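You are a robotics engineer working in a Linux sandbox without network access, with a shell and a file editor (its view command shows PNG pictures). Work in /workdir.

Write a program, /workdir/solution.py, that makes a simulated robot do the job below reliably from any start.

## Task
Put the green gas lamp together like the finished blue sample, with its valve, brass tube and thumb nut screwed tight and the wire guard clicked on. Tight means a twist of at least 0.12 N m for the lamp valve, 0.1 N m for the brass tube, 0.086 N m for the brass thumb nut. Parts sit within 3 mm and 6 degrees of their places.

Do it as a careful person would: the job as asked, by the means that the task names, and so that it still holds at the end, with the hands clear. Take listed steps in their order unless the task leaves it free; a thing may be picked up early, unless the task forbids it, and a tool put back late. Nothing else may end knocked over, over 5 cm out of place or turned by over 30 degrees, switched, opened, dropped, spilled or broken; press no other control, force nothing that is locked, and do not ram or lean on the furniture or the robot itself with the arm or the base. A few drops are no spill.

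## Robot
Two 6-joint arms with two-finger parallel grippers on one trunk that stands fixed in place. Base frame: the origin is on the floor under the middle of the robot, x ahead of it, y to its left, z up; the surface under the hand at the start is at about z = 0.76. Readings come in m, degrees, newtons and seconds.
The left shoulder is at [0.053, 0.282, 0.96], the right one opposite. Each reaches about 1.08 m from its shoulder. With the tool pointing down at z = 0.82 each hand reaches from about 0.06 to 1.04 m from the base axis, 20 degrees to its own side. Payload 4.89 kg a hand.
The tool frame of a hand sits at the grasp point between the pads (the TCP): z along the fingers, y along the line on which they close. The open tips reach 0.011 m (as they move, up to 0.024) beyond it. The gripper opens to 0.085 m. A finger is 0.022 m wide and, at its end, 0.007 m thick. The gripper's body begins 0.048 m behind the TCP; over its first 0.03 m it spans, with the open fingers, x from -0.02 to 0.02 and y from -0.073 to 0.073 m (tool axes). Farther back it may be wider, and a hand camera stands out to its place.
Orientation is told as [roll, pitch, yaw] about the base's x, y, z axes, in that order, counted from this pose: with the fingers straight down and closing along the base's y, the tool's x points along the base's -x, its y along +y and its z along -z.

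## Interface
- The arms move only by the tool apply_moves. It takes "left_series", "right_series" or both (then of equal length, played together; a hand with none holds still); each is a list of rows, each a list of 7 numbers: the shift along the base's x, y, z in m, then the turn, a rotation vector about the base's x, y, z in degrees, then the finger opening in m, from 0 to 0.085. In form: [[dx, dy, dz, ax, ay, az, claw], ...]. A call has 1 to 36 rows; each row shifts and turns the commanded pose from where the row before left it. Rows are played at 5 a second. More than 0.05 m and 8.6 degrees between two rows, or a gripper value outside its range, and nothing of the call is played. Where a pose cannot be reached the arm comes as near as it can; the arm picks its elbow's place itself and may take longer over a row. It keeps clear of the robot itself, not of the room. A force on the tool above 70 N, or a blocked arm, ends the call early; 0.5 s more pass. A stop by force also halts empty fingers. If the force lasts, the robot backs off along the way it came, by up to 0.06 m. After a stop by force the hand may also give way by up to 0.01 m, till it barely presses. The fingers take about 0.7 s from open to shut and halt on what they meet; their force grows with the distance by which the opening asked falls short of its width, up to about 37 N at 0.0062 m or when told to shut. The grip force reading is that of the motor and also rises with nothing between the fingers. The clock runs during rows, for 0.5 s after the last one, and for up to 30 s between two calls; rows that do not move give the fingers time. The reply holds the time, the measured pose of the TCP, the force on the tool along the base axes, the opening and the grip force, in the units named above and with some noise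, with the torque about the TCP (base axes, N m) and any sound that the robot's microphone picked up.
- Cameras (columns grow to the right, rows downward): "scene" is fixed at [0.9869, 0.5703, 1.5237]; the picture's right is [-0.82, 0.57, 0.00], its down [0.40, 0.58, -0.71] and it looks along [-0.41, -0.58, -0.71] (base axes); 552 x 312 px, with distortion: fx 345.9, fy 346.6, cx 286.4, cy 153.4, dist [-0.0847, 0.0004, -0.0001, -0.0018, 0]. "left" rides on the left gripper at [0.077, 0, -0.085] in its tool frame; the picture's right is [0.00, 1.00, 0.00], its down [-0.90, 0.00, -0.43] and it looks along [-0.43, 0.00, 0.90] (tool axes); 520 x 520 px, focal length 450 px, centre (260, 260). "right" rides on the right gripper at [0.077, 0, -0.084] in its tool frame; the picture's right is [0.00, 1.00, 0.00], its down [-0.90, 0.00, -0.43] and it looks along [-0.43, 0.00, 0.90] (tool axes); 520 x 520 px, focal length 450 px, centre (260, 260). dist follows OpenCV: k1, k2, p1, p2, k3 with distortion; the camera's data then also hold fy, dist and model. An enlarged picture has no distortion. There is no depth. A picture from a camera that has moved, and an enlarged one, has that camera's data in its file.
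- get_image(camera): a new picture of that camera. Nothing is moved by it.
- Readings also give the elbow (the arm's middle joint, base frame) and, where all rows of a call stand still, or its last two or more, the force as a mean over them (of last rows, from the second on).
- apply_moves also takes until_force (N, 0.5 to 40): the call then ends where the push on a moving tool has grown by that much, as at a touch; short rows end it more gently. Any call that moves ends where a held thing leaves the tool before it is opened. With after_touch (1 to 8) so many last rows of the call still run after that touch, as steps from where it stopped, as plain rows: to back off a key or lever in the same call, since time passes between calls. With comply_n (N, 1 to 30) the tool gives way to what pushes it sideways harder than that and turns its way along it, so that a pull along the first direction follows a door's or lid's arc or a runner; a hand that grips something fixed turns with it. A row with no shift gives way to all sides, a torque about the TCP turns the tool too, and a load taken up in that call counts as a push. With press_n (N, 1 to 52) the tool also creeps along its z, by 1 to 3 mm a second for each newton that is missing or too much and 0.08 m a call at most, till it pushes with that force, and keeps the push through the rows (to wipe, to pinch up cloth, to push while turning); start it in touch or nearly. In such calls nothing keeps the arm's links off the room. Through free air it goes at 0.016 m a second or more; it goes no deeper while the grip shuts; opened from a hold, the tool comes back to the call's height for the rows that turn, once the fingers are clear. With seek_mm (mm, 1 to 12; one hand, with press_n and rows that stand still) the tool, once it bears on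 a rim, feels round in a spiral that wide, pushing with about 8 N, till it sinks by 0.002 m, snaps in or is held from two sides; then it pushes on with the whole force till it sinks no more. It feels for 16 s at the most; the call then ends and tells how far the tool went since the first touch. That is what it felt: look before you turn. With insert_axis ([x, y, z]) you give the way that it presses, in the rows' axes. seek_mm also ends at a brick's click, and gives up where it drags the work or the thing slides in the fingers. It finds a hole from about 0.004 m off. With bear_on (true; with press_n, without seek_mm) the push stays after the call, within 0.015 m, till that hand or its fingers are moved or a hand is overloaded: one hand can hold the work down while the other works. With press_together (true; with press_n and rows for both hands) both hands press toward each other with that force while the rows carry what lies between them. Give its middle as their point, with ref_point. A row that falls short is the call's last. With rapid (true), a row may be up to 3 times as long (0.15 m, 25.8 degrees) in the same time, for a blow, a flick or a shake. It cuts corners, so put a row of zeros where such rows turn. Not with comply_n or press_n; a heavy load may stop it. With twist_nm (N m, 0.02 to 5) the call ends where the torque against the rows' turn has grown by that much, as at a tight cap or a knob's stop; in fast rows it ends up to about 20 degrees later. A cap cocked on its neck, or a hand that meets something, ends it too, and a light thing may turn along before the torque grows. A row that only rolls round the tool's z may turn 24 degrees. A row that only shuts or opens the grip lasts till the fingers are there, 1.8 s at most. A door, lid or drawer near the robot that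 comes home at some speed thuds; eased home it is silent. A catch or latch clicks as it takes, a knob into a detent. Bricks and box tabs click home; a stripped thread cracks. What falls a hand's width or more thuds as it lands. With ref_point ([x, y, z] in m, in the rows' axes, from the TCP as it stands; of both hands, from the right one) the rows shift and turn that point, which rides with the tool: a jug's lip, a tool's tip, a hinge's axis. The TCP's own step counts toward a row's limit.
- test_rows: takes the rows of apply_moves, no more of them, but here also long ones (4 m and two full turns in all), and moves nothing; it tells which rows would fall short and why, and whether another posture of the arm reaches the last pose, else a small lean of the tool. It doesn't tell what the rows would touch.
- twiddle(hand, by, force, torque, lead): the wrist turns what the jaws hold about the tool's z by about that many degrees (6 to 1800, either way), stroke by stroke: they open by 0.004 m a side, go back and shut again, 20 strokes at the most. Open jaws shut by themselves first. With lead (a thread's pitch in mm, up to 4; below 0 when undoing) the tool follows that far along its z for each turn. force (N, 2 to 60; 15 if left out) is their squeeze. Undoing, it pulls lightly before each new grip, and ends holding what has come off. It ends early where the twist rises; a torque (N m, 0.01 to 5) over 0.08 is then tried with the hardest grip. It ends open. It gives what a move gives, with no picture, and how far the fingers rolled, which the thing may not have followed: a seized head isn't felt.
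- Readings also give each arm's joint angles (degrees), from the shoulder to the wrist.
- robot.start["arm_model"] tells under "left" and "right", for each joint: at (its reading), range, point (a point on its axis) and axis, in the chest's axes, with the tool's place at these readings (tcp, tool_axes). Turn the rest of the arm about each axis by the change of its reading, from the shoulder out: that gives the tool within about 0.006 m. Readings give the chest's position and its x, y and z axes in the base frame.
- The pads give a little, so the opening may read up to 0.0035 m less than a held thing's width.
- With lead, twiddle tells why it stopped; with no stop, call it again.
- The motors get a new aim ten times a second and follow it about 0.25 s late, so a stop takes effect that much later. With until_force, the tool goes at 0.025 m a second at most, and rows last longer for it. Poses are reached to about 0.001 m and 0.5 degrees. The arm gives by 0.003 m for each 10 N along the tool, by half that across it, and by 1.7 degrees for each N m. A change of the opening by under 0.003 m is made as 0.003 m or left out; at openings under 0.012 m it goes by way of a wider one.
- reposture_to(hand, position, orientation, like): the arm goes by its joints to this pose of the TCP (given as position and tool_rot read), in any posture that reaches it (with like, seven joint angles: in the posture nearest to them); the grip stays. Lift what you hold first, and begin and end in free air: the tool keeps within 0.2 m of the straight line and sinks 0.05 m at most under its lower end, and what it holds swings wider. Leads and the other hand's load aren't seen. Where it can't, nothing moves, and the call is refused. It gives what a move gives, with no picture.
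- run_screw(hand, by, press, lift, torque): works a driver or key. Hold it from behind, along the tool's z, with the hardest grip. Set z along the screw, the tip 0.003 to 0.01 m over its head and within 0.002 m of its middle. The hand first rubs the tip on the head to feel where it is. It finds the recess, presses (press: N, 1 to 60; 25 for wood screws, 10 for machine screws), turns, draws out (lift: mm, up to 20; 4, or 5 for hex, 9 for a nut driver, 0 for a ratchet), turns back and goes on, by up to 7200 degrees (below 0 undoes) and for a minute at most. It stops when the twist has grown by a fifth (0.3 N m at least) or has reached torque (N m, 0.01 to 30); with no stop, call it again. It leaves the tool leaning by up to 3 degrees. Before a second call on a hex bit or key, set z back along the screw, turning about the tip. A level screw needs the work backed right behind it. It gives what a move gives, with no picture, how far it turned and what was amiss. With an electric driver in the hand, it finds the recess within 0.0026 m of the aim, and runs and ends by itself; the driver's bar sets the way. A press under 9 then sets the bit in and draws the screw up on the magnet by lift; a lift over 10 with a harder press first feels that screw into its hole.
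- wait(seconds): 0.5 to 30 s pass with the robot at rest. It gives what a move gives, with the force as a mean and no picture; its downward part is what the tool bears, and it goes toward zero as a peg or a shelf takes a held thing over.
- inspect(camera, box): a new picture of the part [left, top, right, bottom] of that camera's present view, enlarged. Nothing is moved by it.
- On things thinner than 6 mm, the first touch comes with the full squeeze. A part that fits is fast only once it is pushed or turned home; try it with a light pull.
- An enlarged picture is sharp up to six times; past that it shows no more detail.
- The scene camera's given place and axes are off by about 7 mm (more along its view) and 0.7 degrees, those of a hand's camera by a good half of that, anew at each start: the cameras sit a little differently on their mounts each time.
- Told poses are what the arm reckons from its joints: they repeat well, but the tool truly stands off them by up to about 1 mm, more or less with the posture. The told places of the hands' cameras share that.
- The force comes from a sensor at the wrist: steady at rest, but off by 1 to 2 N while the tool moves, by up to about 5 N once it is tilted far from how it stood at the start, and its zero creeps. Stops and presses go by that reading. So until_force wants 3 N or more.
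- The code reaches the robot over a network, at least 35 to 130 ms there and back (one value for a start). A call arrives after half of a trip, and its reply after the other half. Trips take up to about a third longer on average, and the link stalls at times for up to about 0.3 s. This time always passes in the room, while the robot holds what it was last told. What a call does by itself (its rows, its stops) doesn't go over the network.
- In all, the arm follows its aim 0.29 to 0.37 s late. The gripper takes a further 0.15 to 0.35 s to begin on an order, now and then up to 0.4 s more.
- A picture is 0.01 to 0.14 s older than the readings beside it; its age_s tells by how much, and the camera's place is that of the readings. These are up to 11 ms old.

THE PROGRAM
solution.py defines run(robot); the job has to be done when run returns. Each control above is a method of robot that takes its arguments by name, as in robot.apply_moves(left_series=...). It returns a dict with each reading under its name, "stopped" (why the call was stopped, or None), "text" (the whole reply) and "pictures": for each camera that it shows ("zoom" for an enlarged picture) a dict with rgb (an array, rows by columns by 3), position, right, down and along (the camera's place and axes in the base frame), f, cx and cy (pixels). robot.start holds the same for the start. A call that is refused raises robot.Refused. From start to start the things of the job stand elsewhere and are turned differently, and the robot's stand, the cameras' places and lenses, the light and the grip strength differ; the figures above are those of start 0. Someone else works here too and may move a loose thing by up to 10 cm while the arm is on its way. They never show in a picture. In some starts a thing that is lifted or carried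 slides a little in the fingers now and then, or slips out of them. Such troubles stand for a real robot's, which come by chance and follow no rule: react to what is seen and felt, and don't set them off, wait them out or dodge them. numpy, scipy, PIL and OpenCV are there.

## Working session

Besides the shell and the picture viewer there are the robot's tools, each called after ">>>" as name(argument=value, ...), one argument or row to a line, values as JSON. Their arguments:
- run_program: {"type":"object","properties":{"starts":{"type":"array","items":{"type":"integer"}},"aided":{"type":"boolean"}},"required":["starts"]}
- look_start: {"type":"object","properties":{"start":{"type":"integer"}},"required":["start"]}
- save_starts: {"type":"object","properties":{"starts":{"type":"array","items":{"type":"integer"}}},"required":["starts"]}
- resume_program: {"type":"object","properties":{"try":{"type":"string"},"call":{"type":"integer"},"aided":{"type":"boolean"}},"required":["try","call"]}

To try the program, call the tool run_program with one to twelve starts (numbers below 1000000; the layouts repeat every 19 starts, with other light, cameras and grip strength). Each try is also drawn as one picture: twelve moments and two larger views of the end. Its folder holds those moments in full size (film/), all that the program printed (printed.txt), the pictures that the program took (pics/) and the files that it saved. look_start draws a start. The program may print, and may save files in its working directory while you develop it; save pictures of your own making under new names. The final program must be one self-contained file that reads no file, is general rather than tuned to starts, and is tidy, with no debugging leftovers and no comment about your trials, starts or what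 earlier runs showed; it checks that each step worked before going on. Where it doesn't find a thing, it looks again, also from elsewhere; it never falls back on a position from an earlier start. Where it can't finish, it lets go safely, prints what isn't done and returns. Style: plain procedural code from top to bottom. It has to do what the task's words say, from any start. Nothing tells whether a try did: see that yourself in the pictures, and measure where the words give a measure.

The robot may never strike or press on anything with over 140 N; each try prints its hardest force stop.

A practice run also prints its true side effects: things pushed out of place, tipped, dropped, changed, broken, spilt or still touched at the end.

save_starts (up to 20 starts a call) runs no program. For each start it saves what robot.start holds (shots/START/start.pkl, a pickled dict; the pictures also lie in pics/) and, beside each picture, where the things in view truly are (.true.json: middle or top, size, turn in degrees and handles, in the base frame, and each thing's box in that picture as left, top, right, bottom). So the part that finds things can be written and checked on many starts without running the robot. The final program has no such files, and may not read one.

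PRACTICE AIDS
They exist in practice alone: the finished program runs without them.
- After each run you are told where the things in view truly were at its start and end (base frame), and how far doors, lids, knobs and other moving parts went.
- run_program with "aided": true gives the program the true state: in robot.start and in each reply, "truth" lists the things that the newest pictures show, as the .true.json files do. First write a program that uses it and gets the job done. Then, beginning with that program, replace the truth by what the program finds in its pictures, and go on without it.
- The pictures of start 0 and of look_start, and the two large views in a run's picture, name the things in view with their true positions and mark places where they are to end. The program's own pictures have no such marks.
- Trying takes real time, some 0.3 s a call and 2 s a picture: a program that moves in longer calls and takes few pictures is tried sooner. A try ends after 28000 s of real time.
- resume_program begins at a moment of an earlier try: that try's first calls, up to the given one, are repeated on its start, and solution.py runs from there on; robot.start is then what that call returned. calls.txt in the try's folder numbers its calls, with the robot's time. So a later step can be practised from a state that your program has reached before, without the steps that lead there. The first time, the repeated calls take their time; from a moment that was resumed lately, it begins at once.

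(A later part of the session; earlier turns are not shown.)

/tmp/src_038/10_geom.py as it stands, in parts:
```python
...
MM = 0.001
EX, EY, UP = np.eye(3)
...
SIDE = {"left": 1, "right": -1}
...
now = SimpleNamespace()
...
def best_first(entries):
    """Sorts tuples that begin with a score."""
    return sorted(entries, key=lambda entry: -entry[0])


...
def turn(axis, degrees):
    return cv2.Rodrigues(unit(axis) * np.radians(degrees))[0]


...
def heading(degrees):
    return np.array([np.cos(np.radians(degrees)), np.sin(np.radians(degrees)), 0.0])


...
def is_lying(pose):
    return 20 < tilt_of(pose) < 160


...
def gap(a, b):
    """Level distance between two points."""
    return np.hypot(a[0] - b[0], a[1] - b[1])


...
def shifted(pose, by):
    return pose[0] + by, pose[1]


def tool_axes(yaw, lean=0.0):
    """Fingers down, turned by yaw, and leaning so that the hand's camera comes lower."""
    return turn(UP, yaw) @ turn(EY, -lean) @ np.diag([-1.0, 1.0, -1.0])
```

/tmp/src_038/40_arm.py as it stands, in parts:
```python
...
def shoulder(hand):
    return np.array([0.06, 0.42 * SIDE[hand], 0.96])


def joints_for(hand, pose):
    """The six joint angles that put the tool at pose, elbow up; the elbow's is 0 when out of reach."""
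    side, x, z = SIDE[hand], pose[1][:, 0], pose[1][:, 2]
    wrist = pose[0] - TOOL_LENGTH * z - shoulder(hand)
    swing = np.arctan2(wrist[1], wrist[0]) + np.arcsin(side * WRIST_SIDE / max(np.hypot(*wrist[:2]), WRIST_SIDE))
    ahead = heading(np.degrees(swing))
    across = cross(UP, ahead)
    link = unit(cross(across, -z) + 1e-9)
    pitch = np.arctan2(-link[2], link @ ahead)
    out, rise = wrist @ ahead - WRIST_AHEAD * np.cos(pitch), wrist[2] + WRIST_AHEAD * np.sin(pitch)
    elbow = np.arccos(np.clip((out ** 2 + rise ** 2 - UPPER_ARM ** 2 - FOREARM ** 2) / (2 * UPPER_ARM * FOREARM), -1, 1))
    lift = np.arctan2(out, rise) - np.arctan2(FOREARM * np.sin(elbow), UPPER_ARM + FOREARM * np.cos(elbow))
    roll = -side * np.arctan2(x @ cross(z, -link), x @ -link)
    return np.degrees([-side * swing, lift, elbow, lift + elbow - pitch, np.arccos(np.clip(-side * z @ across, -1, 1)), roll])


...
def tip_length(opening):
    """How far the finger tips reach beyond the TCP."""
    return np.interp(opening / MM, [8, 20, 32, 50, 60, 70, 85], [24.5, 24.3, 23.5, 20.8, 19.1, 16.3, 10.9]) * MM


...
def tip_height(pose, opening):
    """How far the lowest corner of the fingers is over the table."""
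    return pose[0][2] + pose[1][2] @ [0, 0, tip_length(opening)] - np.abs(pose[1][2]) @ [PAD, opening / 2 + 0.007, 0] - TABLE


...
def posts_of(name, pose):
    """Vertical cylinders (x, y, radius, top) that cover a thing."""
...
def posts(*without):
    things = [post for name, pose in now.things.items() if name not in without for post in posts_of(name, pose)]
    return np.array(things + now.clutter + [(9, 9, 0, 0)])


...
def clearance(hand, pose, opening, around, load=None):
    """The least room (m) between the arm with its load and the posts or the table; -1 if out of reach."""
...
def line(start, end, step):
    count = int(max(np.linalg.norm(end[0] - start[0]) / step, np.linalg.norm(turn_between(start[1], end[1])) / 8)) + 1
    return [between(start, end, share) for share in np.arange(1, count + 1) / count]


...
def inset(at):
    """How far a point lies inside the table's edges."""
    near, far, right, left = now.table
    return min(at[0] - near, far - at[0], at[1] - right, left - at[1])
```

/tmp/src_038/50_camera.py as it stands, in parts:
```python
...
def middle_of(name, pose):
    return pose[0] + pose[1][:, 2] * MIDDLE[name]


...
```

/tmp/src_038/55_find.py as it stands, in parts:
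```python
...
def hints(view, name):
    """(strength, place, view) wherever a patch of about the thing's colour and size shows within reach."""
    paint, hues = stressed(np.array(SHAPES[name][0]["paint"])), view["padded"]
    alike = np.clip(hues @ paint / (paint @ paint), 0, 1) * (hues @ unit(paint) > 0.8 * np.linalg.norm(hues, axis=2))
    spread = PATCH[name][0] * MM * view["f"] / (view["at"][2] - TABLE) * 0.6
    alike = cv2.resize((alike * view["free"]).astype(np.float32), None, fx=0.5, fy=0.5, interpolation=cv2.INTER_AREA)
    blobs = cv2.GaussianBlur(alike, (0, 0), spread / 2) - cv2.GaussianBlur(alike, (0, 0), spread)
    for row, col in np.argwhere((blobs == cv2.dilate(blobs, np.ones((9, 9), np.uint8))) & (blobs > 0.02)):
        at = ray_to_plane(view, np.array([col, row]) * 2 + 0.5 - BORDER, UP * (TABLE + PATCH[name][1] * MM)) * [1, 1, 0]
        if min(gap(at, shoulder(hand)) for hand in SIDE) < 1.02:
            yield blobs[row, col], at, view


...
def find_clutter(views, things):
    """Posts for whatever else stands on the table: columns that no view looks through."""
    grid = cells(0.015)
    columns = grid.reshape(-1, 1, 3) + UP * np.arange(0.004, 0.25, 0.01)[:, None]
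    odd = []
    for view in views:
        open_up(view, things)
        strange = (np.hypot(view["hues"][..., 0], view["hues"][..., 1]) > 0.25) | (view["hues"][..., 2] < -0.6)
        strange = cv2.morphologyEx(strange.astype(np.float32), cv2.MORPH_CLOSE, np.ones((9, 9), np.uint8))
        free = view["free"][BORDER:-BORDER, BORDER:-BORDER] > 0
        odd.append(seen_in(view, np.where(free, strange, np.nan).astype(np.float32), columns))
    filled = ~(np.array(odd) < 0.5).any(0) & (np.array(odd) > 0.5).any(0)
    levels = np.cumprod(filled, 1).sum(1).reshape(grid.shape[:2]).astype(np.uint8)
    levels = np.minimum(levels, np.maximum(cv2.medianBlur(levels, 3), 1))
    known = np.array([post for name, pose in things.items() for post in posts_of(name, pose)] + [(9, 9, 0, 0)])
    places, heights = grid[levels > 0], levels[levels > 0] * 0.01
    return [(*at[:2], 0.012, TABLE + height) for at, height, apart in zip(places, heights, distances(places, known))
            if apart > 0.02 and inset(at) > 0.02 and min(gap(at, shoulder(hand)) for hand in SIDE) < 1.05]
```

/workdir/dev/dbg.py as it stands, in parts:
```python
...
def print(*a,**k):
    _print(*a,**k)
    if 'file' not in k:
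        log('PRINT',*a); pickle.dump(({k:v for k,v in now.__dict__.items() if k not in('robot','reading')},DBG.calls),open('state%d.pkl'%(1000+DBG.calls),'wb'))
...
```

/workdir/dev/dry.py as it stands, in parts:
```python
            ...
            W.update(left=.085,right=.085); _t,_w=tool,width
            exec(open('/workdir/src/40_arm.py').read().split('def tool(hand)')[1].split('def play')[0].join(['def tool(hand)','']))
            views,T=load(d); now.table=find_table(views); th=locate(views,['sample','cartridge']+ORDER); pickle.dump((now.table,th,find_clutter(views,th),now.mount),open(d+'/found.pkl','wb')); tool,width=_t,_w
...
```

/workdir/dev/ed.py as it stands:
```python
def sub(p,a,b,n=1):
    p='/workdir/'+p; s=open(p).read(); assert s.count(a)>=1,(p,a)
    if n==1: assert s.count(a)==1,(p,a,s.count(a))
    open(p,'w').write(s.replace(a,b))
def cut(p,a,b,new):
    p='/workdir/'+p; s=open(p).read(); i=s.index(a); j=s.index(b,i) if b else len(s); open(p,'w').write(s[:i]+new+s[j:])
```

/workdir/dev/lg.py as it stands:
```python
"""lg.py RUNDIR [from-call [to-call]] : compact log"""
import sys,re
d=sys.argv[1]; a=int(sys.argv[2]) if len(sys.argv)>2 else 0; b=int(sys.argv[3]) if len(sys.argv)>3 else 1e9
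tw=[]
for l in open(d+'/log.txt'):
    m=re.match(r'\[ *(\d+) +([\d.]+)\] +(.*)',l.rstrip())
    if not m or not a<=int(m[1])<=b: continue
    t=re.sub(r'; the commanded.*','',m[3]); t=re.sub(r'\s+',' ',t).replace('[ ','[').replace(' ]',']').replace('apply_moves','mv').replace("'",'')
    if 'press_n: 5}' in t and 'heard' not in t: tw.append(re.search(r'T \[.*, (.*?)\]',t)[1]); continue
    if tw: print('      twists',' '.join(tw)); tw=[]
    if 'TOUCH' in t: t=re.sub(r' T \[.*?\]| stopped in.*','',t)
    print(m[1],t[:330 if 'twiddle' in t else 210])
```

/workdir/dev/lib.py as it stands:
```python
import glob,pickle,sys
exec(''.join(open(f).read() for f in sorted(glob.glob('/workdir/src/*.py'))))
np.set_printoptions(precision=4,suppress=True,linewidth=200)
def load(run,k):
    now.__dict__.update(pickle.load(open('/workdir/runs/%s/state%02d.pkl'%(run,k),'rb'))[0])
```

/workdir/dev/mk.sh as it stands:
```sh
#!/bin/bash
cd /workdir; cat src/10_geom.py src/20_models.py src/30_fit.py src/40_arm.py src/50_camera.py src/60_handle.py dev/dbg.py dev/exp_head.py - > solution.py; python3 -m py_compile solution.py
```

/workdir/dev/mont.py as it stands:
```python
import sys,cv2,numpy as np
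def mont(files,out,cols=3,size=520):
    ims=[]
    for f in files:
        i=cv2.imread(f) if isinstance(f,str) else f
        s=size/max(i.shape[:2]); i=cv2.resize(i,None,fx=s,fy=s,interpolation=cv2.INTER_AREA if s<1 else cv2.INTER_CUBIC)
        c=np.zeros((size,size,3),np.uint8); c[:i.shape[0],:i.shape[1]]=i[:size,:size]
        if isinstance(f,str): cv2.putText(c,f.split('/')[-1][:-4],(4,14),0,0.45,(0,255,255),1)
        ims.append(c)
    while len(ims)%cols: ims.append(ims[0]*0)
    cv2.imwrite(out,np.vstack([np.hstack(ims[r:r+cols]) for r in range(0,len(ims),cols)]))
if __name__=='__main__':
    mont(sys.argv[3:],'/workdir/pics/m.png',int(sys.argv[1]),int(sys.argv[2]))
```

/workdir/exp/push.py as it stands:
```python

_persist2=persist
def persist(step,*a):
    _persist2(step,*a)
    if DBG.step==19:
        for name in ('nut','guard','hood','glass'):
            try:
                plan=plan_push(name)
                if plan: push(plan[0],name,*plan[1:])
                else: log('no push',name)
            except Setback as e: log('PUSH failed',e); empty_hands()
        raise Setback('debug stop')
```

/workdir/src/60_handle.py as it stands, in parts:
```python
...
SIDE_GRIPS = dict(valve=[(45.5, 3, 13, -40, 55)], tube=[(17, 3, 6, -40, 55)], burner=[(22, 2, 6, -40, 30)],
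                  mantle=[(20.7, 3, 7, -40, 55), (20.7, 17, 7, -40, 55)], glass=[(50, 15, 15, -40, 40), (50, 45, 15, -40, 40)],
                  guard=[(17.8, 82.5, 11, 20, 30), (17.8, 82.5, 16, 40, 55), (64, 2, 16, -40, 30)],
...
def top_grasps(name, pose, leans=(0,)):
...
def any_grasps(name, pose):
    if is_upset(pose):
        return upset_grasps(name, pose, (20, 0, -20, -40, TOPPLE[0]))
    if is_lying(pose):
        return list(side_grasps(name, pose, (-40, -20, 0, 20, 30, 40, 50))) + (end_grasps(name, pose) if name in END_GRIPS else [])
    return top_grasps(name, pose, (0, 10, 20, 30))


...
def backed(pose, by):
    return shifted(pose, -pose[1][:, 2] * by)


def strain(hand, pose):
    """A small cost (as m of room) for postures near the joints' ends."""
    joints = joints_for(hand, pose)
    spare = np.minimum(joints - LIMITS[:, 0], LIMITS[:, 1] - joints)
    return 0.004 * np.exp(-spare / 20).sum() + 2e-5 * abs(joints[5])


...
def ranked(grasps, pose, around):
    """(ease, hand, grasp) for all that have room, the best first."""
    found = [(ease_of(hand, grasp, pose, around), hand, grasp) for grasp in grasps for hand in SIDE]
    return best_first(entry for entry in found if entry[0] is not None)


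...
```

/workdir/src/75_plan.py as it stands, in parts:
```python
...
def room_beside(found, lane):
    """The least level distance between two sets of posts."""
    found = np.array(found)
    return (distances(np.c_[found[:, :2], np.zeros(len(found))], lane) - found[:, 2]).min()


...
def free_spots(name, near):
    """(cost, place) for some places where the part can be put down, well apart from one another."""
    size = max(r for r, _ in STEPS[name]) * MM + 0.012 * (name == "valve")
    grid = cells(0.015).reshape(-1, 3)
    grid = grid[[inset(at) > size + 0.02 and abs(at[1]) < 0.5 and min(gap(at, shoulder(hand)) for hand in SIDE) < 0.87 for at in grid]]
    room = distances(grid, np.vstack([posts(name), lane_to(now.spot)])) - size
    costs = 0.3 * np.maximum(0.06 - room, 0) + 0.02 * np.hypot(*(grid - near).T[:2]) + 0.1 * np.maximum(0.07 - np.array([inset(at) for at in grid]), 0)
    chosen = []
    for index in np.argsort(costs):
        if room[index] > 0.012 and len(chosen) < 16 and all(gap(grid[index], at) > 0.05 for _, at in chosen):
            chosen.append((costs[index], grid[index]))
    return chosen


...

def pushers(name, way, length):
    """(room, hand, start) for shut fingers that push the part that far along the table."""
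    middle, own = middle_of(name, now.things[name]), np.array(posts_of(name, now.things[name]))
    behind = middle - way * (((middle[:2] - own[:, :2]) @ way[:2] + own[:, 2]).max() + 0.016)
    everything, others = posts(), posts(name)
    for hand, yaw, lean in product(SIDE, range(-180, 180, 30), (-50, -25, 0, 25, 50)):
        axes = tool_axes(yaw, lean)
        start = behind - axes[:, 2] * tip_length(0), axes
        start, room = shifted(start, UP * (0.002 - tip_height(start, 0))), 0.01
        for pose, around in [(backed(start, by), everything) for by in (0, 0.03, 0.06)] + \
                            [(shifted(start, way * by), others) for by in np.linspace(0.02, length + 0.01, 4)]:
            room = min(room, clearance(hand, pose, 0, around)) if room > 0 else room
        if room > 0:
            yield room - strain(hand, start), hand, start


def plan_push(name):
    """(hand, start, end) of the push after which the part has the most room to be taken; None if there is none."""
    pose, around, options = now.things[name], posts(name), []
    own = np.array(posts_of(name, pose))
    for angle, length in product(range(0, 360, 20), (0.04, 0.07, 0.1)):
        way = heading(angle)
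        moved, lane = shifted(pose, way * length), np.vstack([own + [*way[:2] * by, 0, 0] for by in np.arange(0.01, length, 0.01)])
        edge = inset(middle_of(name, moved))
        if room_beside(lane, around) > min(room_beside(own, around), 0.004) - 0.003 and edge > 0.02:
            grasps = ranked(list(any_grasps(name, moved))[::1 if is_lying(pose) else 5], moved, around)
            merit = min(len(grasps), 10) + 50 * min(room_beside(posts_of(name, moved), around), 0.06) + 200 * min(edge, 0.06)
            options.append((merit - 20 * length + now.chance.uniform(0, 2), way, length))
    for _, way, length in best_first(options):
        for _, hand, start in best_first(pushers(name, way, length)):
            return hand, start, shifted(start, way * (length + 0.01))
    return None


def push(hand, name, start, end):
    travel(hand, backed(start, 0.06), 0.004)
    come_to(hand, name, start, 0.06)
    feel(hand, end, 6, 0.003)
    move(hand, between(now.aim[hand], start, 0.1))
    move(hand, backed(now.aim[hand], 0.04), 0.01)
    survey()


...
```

View /workdir/pics/m.png

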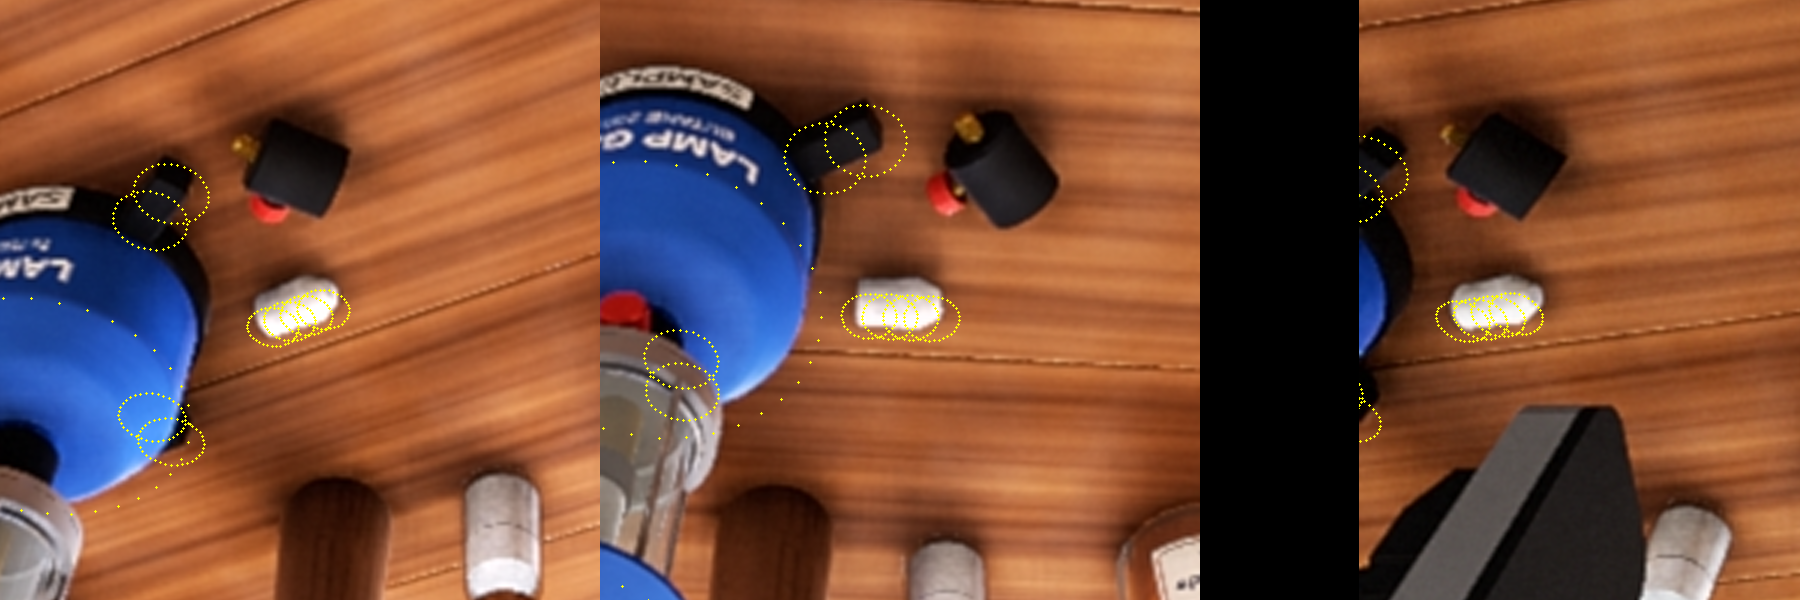

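```bash
cd /workdir && PYTHONPATH=dev python3 - <<'E'
from ed import *
p='src/75_plan.py'
cut(p,"def pushers(name","def push(hand",'''def pushers(name, way, length):
    """(room, hand, start, end) for some ways to push the part that far along the table with shut fingers."""
    middle, own = middle_of(name, now.things[name]), np.array(posts_of(name, now.things[name]))
    rear = middle - way * ((middle[:2] - own[:, :2]) @ way[:2] + own[:, 2]).max()
    everything, others = posts(), posts(name)
    for hand, (yaw, toward, lean, apart) in product(SIDE, now.chance.uniform([0, 0, 0, 0.008], [360, 360, 55, 0.03], (300, 4))):
        axes = turn(heading(toward), lean) @ tool_axes(yaw)
        start = rear - way * apart - axes[:, 2] * tip_length(0), axes
        start = shifted(start, UP * (0.002 - tip_height(start, 0)))
        end, room = shifted(start, way * (length + apart - 0.008)), 0.01
        for pose, around in [(backed(start, by), everything) for by in (0, 0.03, 0.06)] + [(at, others) for at in line(start, end, 0.03)]:
            room = min(room, clearance(hand, pose, 0, around)) if room > 0.002 else room
        if room > 0.002:
            yield room - strain(hand, start) - 0.006 * np.sin(np.radians(lean)), hand, start, end


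def plan_push(name):
    """(hand, start, end) of a push after which the part can be taken, or at least lies nearer; None if there is none."""
    pose, around, options = now.things[name], posts(name), []
    own, middle = np.array(posts_of(name, pose)), middle_of(name, pose)
    for angle, length in product(range(0, 360, 20), (0.04, 0.07, 0.1)):
        way = heading(angle)
        lane = np.vstack([own + [*way[:2] * by, 0, 0] for by in np.arange(0.01, length + MM, 0.01)])
        moved, edge = shifted(pose, way * length), inset(middle + way * length)
        if room_beside(lane, around) < min(room_beside(own, around), 0.004) - 0.003 or edge < 0.02:
            continue
        grasps = ranked(any_grasps(name, moved)[::1 if is_lying(pose) else 5], moved, around)
        if len(grasps) > 1 or reach_to(middle + way * length) < max(reach_to(middle) - 0.02, 0.8):
            merit = min(len(grasps), 10) + 50 * min(room_beside(posts_of(name, moved), around), 0.06) + 200 * min(edge, 0.06)
            options.append((merit - 20 * length + now.chance.uniform(0, 2), way, length))
    return next((plan[1:] for _, way, length in best_first(options) for plan in best_first(pushers(name, way, length))), None)


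''')
sub(p,"min(gap(at, shoulder(hand)) for hand in SIDE) < 0.87","reach_to(at) < 0.87")
sub('src/55_find.py',"if min(gap(at, shoulder(hand)) for hand in SIDE) < 1.02:","if reach_to(at) < 1.02:")
sub('src/55_find.py',"min(gap(at, shoulder(hand)) for hand in SIDE) < 1.05]","reach_to(at) < 1.05]")
sub('src/40_arm.py',"def joints_for(hand, pose):",'''def reach_to(at):
    return min(gap(at, shoulder(hand)) for hand in SIDE)


def joints_for(hand, pose):''')
sub('src/60_handle.py',"    return top_grasps(name, pose, (0, 10, 20, 30))","    return list(top_grasps(name, pose, (0, 10, 20, 30)))")
E
(python3 dev/cover.py 038_start63 23 nut 30 lying lamp; python3 dev/cover.py 038_start61 17 tube 30 lying lamp ) & python3 dev/cover.py 038_start65 19 mantle 30 lying sample; wait
cat > /tmp/an.py <<'E'
exec(open('/workdir/dev/lib.py').read())
import time
load('038_start65',19); t=time.time(); p=plan_push('mantle'); print(p and (p[0],p[1][0],p[2][0]-p[1][0],p[1][1][:,2]),time.time()-t)
E
python3 /tmp/an.py
```

```text
038_start63 nut lying lamp 27 / 30 {'mm': 14, 'm': 10, 'Pmm': 2, 'Pm': 1} 1.4s each
 (r,angle,rel heading,reach,did) [(75, 163, 2, 747, ''), (76, 342, 79, 849, ''), (79, 289, 241, 785, '')]
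038_start65 mantle lying sample 27 / 30 {'mm': 12, 'm': 10, 'Pm': 4, 'Pmm': 1} 2.0s each
 (r,angle,rel heading,reach,did) [(84, 88, 59, 856, ''), (85, 73, 297, 875, ''), (122, 356, 114, 960, '')]
038_start61 tube lying lamp 29 / 30 {'m': 13, 'mm': 15, 'Pmm': 1} 1.7s each
 (r,angle,rel heading,reach,did) [(79, 289, 21, 786, '')]
('right', array([ 0.9596, -0.2755,  0.7873]), array([-0.0703,  0.059 ,  0.    ]), array([ 0.4794, -0.2543, -0.84  ])) 0.990717887878418
```

```bash
cd /workdir && python3 dev/build.py resume runs/038_start65 19 extra=exp/push.py
```

```text
resume at call 362
1948 lines
```

>>> resume_program(
  try="runs/038_start65",
  call=362,
  aided=true,
)

```text
start 65: the program ran to its end; ended at 1288 s after 83 calls; force stops 0; side effects: none; picture: runs/046_start65/film.png
truly, at the start (base frame, m): green gas cartridge middle [0.81, -0.06, 0.811], turned 46.0 degrees; glass holder middle [0.698, 0.185, 0.767], turned 85.0 degrees; clay burner middle [0.65, -0.137, 0.77], turned -29.0 degrees; gas mantle middle [0.81, -0.22, 0.776], turned 69.0 degrees; lamp glass middle [0.819, 0.098, 0.799], turned 156.0 degrees; green lamp hood middle [0.957, 0.124, 0.771], turned 165.0 degrees; lamp valve middle [0.749, -0.238, 0.774], turned -47.0 degrees; brass tube middle [0.758, -0.329, 0.768], turned -78.0 degrees; wire guard middle [0.787, 0.219, 0.786], turned 88.0 degrees; brass thumb nut middle [0.712, -0.363, 0.766], turned 28.0 degrees; finished blue gas lamp middle [0.91, -0.34, 0.887], turned -90.0 degrees; dial middle [0.97, 0.27, 0.808], turned to 0.0 degrees (shut 0.0, open 355.0); kitchen timer middle [0.97, 0.27, 0.777], turned -110.0 degrees
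truly, at the end (base frame, m): green gas cartridge middle [0.739, -0.009, 0.811], turned 45.0 degrees; glass holder middle [0.75, -0.019, 0.898], turned 130.0 degrees; clay burner middle [0.75, -0.02, 0.93], turned -24.0 degrees; gas mantle middle [0.885, -0.252, 0.77], turned -179.0 degrees; lamp glass middle [0.819, 0.098, 0.799], turned 156.0 degrees; green lamp hood middle [0.957, 0.124, 0.771], turned 165.0 degrees; brass tube middle [0.75, -0.02, 0.911], turned -17.0 degrees; wire guard middle [0.787, 0.219, 0.786], turned 88.0 degrees; brass thumb nut middle [0.712, -0.363, 0.766], turned 28.0 degrees
truly, parts that move: dial turns from 0 (shut) to 355 (open) degrees: 0 at the start, 0 to 0 on the way, 0 at the end
Setback: the fingers shut to 15 mm on the mantle.
Setback: no way to move the mantle.
Setback: no way to move the mantle.
Setback: no way to move the mantle.
Setback: no way to move the mantle.
Setback: no way to move the mantle.
Giving up: too many setbacks.
Not done: mantle, glass, guard, hood, nut.
```

```bash
cd /workdir && d=$(ls -d runs/*_start65 | tail -1); python3 dev/lg.py $d | grep -v "shows_at .* True\|pick ->\|table \[" | cut -c1-170; python3 dev/build.py resume runs/038_start57 5 stop=6
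```

```text
362 STEP 19 mount (mantle,) real 1
362 put_on mantle
362 push right mantle [0.934 -0.267 0.77] tilt 87 head 93 by [-70. 59. 0.] lean 33
367 feel False left [-0.56 -0.84 -0.49]
368 feel False left [-0.85 -0.83 -0.09]
381 push -> [0.888 -0.266 0.77] tilt 87 head 97
381 pick right mantle [0.888 -0.266 0.77] tilt 87 head 97 lean 37
386 o001 measure mantle [0.8876 -0.2642 0.7695] d [-1. 1.7 0.2] [1. 0. 0.] m 0.56 0.57 0.55 0.52 0.29 0.17 0.30 0.28 cpu 1.1 true [0.885, -0.248, 0.77] tilt 86
388 feel False left [0.08 -0.86 0.61]
390 PRINT Setback: the fingers shut to 15 mm on the mantle.
390 empty_hands
401 put_on mantle
401 PRINT Setback: no way to move the mantle.
401 empty_hands
411 put_on mantle
411 PRINT Setback: no way to move the mantle.
411 empty_hands
421 put_on mantle
421 PRINT Setback: no way to move the mantle.
421 empty_hands
431 put_on mantle
431 PRINT Setback: no way to move the mantle.
431 empty_hands
441 put_on mantle
441 PRINT Setback: no way to move the mantle.
441 PRINT Giving up: too many setbacks.
441 empty_hands
443 PRINT Not done: mantle, glass, guard, hood, nut.
444 FINAL holder [0 0 0] t0 | burner [0 -1 32] t0 | mantle [135 -233 -128] t86 | glass [69 117 -99] t0 | hood [207 143 -127] t0 | tube [0 -1 13] t0 | guard [37 238 -112] 
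444 END real 307
resume at call 88
1937 lines
```

>>> resume_program(
  try="runs/038_start57",
  call=88,
  aided=true,
)

```text
start 57: the program ran to its end; ended at 409 s after 57 calls; force stops 0; side effects: none; picture: runs/047_start57/film.png
truly, at the start (base frame, m): green gas cartridge middle [0.842, 0.012, 0.811], turned 178.0 degrees; glass holder middle [0.653, 0.234, 0.767], turned -90.0 degrees; clay burner middle [0.632, -0.292, 0.77], turned -97.0 degrees; gas mantle middle [0.704, -0.155, 0.776], turned -31.0 degrees; lamp glass middle [0.764, 0.315, 0.799], turned -119.0 degrees; green lamp hood middle [0.665, -0.021, 0.771], turned -115.0 degrees; lamp valve middle [0.748, -0.246, 0.774], turned -83.0 degrees; brass tube middle [0.679, -0.218, 0.768], turned 172.0 degrees; wire guard middle [0.677, 0.117, 0.786], turned 82.0 degrees; brass thumb nut middle [0.751, -0.129, 0.766], turned 2.0 degrees; finished blue gas lamp middle [0.86, -0.19, 0.887], turned -90.0 degrees
truly, at the end (base frame, m): green gas cartridge middle [0.71, -0.014, 0.811], turned 178.0 degrees; glass holder middle [0.653, 0.234, 0.767], turned -90.0 degrees; clay burner middle [0.632, -0.292, 0.77], turned -97.0 degrees; gas mantle middle [0.704, -0.155, 0.776], turned -31.0 degrees; lamp glass middle [0.764, 0.315, 0.799], turned -119.0 degrees; green lamp hood middle [0.72, -0.365, 0.771], turned -112.0 degrees; lamp valve middle [0.748, -0.246, 0.774], turned -83.0 degrees; brass tube middle [0.679, -0.218, 0.768], turned 172.0 degrees; wire guard middle [0.743, 0.162, 0.786], turned 78.0 degrees; brass thumb nut middle [0.751, -0.129, 0.766], turned 2.0 degrees
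truly, parts that move: dial turns from 0 (shut) to 355 (open) degrees: 0 at the start, 0 to 0 on the way, 0 at the end
Setback: the guard has slipped out of the fingers.
Giving up: debug stop.
Not done: valve, holder, tube, burner, mantle, glass, guard, hood, nut.
```

```bash
cd /workdir && d=$(ls -d runs/*_start57 | tail -1); python3 dev/lg.py $d | grep -v "table \[" | cut -c1-200 | head -14; python3 dev/mont.py 4 400 $d/o00[1-4]*
```

```text
88 STEP 5 bring_cartridge () real 131
88 choose_spot -> [0.75 0.02 0.76] from [0.8409 0.0265 0.76] blocking [guard, hood]
88 pick left guard [0.668 0.06 0.794] tilt 98 head 82 lean 38
93 o001 measure guard [0.6681 0.0608 0.7939] d [-0.3 0.9 0.4] [0. -0. 0.] m 0.80 0.53 0.55 0.67 cpu 1.4 true [0.677, 0.117, 0.786] tilt 97
95 feel False left [-0.1 0.8 -0.53]
96 o002 shows_at guard True [0.6683 0.0604 0.7935] d [0.3 -0.3 0.4] [0. -0. 0.] m 0.81 0.81 0.56 0.44 cpu 0.6 true [0.677, 0.117, 0.786] tilt 97
98 pick -> True w 18.0
98 set_down [0.81 0.205 0.76] tilt 0 head 0
99 mv l {} [0.7697, 0.1986, 0.874] yaw 77.4 F [0.7, 0.3, -0.3] T [-0.05, 0.06, -0.08] w 0.0 stopped in row 7 (left hand): the held thing left the tool
99 PRINT Setback: the guard has slipped out of the fingers.
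99 empty_hands
110 choose_spot -> [0.71 0. 0.76] from [0.8413 0.0266 0.76] blocking [hood]
110 pick right hood [0.664 -0.021 0.76] tilt 0 head -0 lean 0
114 o003 measure hood [0.6643 -0.0209 0.7602] d [0.3 -0.3 0.2] [0. -0. -0.] m 0.95 0.09 0.10 0.21 0.17 0.13 cpu 0.3 true [0.665, -0.021, 0.771] tilt 0
```

View /workdir/pics/m.png

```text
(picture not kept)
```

```bash
cd /workdir; PYTHONPATH=dev python3 - <<'E'
from ed import *
sub('src/60_handle.py',"(20.7, 17, 7, -40, 55)]","(20.7, 17, 7, -40, 20)]")
E
ls runs/046_start65/state*; cat > /tmp/an.py <<'E'
exec(open('/workdir/dev/lib.py').read())
load('046_start65',1411)
n='mantle'; pose=now.things[n]; around=posts(n); own=np.array(posts_of(n,pose)); print(pose[0],pose[1][:,2],now.things['sample'][0],room_beside(own,around))
for angle in range(0,360,20):
    out=[]
    for length in (.04,.07,.1):
        way=heading(angle); lane=np.vstack([own+[*way[:2]*by,0,0] for by in np.arange(0.01,length+MM,0.01)]); moved=shifted(pose,way*length)
        r=room_beside(lane,around)
        out.append((round(r*1000),len(ranked(any_grasps(n,moved),moved,around)) if r>-.005 else None,len(list(pushers(n,way,length))) if r>-.005 else None))
    print(angle,out)
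E
python3 /tmp/an.py; python3 dev/mont.py 2 520 runs/046_start65/o001* runs/046_start65/o002*
```

```text
runs/046_start65/state1390.pkl
runs/046_start65/state1401.pkl
runs/046_start65/state1411.pkl
runs/046_start65/state1421.pkl
runs/046_start65/state1431.pkl
runs/046_start65/state1441.pkl
runs/046_start65/state1443.pkl
runs/046_start65/state19.pkl
[ 0.8891 -0.268   0.7694] [-0.211   0.9757  0.0587] [ 0.895  -0.3399  0.76  ] 0.006058713677733283
0 [(6, 2, 0), (6, 0, 0), (6, 0, 0)]
20 [(9, 2, 0), (9, 0, 0), (9, 0, 0)]
40 [(12, 2, 0), (12, 2, 0), (12, 2, 0)]
60 [(14, 2, 0), (14, 3, 0), (14, 2, 0)]
80 [(13, 9, 0), (13, 9, 0), (13, 9, 0)]
100 [(10, 14, 0), (10, 15, 0), (10, 15, 0)]
120 [(6, 10, 0), (6, 15, 0), (6, 16, 0)]
140 [(0, 10, 0), (0, 15, 0), (0, 16, 0)]
160 [(-10, None, None), (-10, None, None), (-10, None, None)]
180 [(-11, None, None), (-11, None, None), (-11, None, None)]
200 [(-11, None, None), (-11, None, None), (-11, None, None)]
220 [(-11, None, None), (-11, None, None), (-11, None, None)]
240 [(-11, None, None), (-11, None, None), (-11, None, None)]
260 [(-11, None, None), (-11, None, None), (-11, None, None)]
280 [(-11, None, None), (-11, None, None), (-11, None, None)]
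300 [(-11, None, None), (-11, None, None), (-11, None, None)]
320 [(-11, None, None), (-11, None, None), (-11, None, None)]
340 [(-1, 0, 14), (-1, 0, 10), (-1, 0, 5)]
```

```bash
cd /workdir && wc -l src/* && cat src/10_geom.py src/20_models.py
```

```text
   81 src/10_geom.py
   69 src/20_models.py
  168 src/30_fit.py
  302 src/40_arm.py
   63 src/50_camera.py
  209 src/55_find.py
  292 src/60_handle.py
  103 src/70_survey.py
  217 src/75_plan.py
  229 src/80_mount.py
   91 src/90_run.py
 1824 total
from itertools import product
from types import SimpleNamespace

import cv2
import numpy as np
from scipy.optimize import least_squares
from scipy.spatial.transform import Rotation

MM = 0.001
EX, EY, UP = np.eye(3)
TABLE = 0.76
SIDE = {"left": 1, "right": -1}
ORDER = ["valve", "holder", "tube", "burner", "mantle", "glass", "guard", "hood", "nut"]

# What the program knows at the moment; run() fills it.
now = SimpleNamespace()


class Setback(Exception):
    """A step didn't work; the text says what was seen or felt."""


def best_first(entries):
    """Sorts tuples that begin with a score."""
    return sorted(entries, key=lambda entry: -entry[0])


def unit(v):
    return np.asarray(v, float) / np.linalg.norm(v)


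def cross(a, b):
    return np.array([a[1] * b[2] - a[2] * b[1], a[2] * b[0] - a[0] * b[2], a[0] * b[1] - a[1] * b[0]])


def turn(axis, degrees):
    return cv2.Rodrigues(unit(axis) * np.radians(degrees))[0]


def turn_between(axes_from, axes_to):
    """Rotation vector in degrees."""
    return Rotation.from_matrix(axes_to @ axes_from.T).as_rotvec(degrees=True)


def heading(degrees):
    return np.array([np.cos(np.radians(degrees)), np.sin(np.radians(degrees)), 0.0])


def tilt_of(pose):
    """Degrees by which a part's own axis is off the vertical."""
    return np.degrees(np.arccos(np.clip(pose[1][2, 2], -1, 1)))


def is_lying(pose):
    return 20 < tilt_of(pose) < 160


def is_upset(pose):
    return tilt_of(pose) >= 160


def gap(a, b):
    """Level distance between two points."""
    return np.hypot(a[0] - b[0], a[1] - b[1])


def compose(outer, inner):
    return outer[0] + outer[1] @ inner[0], outer[1] @ inner[1]


def invert(pose):
    return -pose[1].T @ pose[0], pose[1].T


def shifted(pose, by):
    return pose[0] + by, pose[1]


def tool_axes(yaw, lean=0.0):
    """Fingers down, turned by yaw, and leaning so that the hand's camera comes lower."""
    return turn(UP, yaw) @ turn(EY, -lean) @ np.diag([-1.0, 1.0, -1.0])


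# ---------------------------------------------------------------- the parts' shapes
# A part is a list of turned solids. A profile lists (radius, height) in mm. A part's own frame
# has its origin in the middle of its foot and z along its axis; a pose is (origin, axes).
# Paints are (red over green, blue over green, lightness), as logarithms relative to the table's wood.
GREEN, BLUE, BRASS, RED = (-1.3, 0.05, -0.3), (-1.3, 1.23, -0.2), (-0.25, -0.5, 0.1), (0.8, 0.55, -0.4)
STEEL, WHITE, BLACK, CLAY = (-0.42, 0.46, 0.25), (-0.47, 0.5, 0.6), (-0.38, 0.5, -1.2), (-0.1, 0.36, -0.9)
CLEAR, RIM = (-0.12, 0.15, 0.0), (-0.3, 0.34, 0.2)


def solid(paint, profile, origin=(0, 0, 0), axes=np.eye(3), rims=True):
    profile = np.array(profile, float)
    raster = np.zeros((int(profile[:, 1].max() * 10) + 5, int(profile[:, 0].max() * 10) + 5), np.uint8)
    cv2.fillPoly(raster, [np.round(profile * 10 + [0, 1]).astype(np.int32)], 1)
    raster = cv2.erode(raster, np.ones((3, 3), np.uint8))
    return dict(paint=paint, profile=profile * MM, origin=np.array(origin) * MM, axes=axes, rims=rims, raster=raster)


def rod(paint, radius, start, direction, length):
    across = unit(np.cross(direction, [0.3, 0.9, 0.2]))
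    axes = np.stack([across, np.cross(direction, across), direction], 1)
    return solid(paint, [(0, 0), (radius, 0), (radius, length), (0, length)], start, axes, rims=False)


FEET = (0, 120, 240)
SHAPES = {
    "cartridge": [solid(GREEN, [(0, 20), (53.5, 20), (53.5, 62), (52, 68), (38, 86), (16, 93), (0, 93)], rims=False),
                  rod(BLACK, 57, (0, 0, 0), UP, 20),
                  *[rod(BLACK, 9, heading(a) * 55 + 8 * UP, heading(a), 35) for a in FEET],
                  solid(GREEN, [(0, 93), (16, 93), (16, 96), (0, 96)]),
                  solid(BRASS, [(0, 96), (5.2, 96), (5.2, 102), (4.25, 103), (0, 103)])],
    "valve": [solid(BLACK, [(0, 8), (5.85, 8), (5.85, 0), (15.95, 0), (15.95, 32), (13.7, 34), (0, 34)]),
              solid(BRASS, [(0, 34), (3.9, 34), (3.9, 41), (3, 43), (0, 43)]),
              solid(RED, [(0, 15), (2.5, 15), (2.5, 20), (7.95, 20), (7.95, 28), (6.9, 29), (0, 29)],
                    (0, 0, 17.7), turn(EY, 90))],
    "holder": [solid(STEEL, [(4.65, 0), (32.45, 0), (32.45, 3), (28.15, 3), (28.15, 15), (26.9, 15), (25.65, 13.8),
                             (25.65, 3), (4.65, 3), (4.65, 0)])],
    "tube": [solid(BRASS, [(0, 7), (4.6, 7), (4.6, 0), (8.5, 0), (8.5, 25), (7.6, 26), (4, 26), (4, 34), (3.2, 35), (0, 35)])],
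    "burner": [solid(CLAY, [(0, 9), (4.6, 9), (4.6, 0), (11, 0), (11, 10.5), (5, 10.5), (5, 20), (4, 21), (0, 21)])],
    "mantle": [solid(WHITE, [(0, 11), (5.6, 11), (5.6, 0), (9.5, 0), (9.5, 12), (10.35, 23.5), (5.3, 33), (0, 33)])],
    "glass": [solid(CLEAR, [(22.1, 0), (24.95, 0), (24.95, 78), (22.1, 78), (22.1, 0)])],
    "guard": [solid(STEEL, [(28.8, 0), (32, 0), (32, 9.1), (28.8, 9.1), (28.8, 0)]),
              solid(STEEL, [(0, 80.4), (8.9, 80.4), (8.9, 94), (2.9, 94), (2.9, 113), (2.2, 114), (0, 114)]),
              *[rod(STEEL, 1.4, heading(a) * 30.4 + 9 * UP, UP, 74) for a in (45, 135, 225, 315)],
              *[rod(STEEL, 1.4, heading(a) * 8 + 83 * UP, heading(a), 22.4) for a in (45, 135, 225, 315)]],
    "hood": [solid(GREEN, [(3.6, 6), (9.5, 6), (9.5, 0), (37.95, 0), (37.95, 2.5), (11, 9.9), (11, 21), (3.6, 21), (3.6, 6)])],
    "nut": [solid(BRASS, [(0, 6), (3.6, 6), (3.6, 0), (10.9, 0), (10.8, 11.1), (8.8, 13), (0, 13)])],
}
# Heights of the parts' feet over the table in the finished lamp.
SEAT = dict(cartridge=0, valve=0.096, holder=0.13, tube=0.133, burner=0.159, mantle=0.1695, glass=0.133, guard=0.133,
            hood=0.2207, nut=0.2417)
# The height on each part that its position is best seen at.
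MIDDLE = dict(cartridge=0.098, sample=0.098, valve=0.02, holder=0.008, tube=0.016, burner=0.01, mantle=0.017, glass=0.05,
              guard=0.055, hood=0.01, nut=0.008, nipple=0.098, neck=0.036, boss=0.1, stud=0.004)


def stacked(names, base="cartridge"):
    """The solids of these parts where they sit in the lamp, in the frame of base."""
    return [dict(body, origin=body["origin"] + UP * (SEAT[name] - SEAT[base])) for name in names for body in SHAPES[name]]


SHAPES["sample"] = [dict(body, paint=BLUE if body["paint"] == GREEN else body["paint"]) for body in stacked(SEAT)]
# Round pieces of the lamp to aim at.
MARKS = dict(nipple=SHAPES["cartridge"][-2:], neck=SHAPES["valve"][:2], boss=SHAPES["guard"][1:2],
             stud=[solid(STEEL, [(2.95, 0), (2.95, 4), (0, 4)])])
OWNER = dict(nipple="cartridge", neck="valve", boss="guard", stud="guard")
SHAPES.update(MARKS)
SEAT.update(nipple=0, neck=SEAT["valve"], boss=SEAT["guard"], stud=0.242)
```

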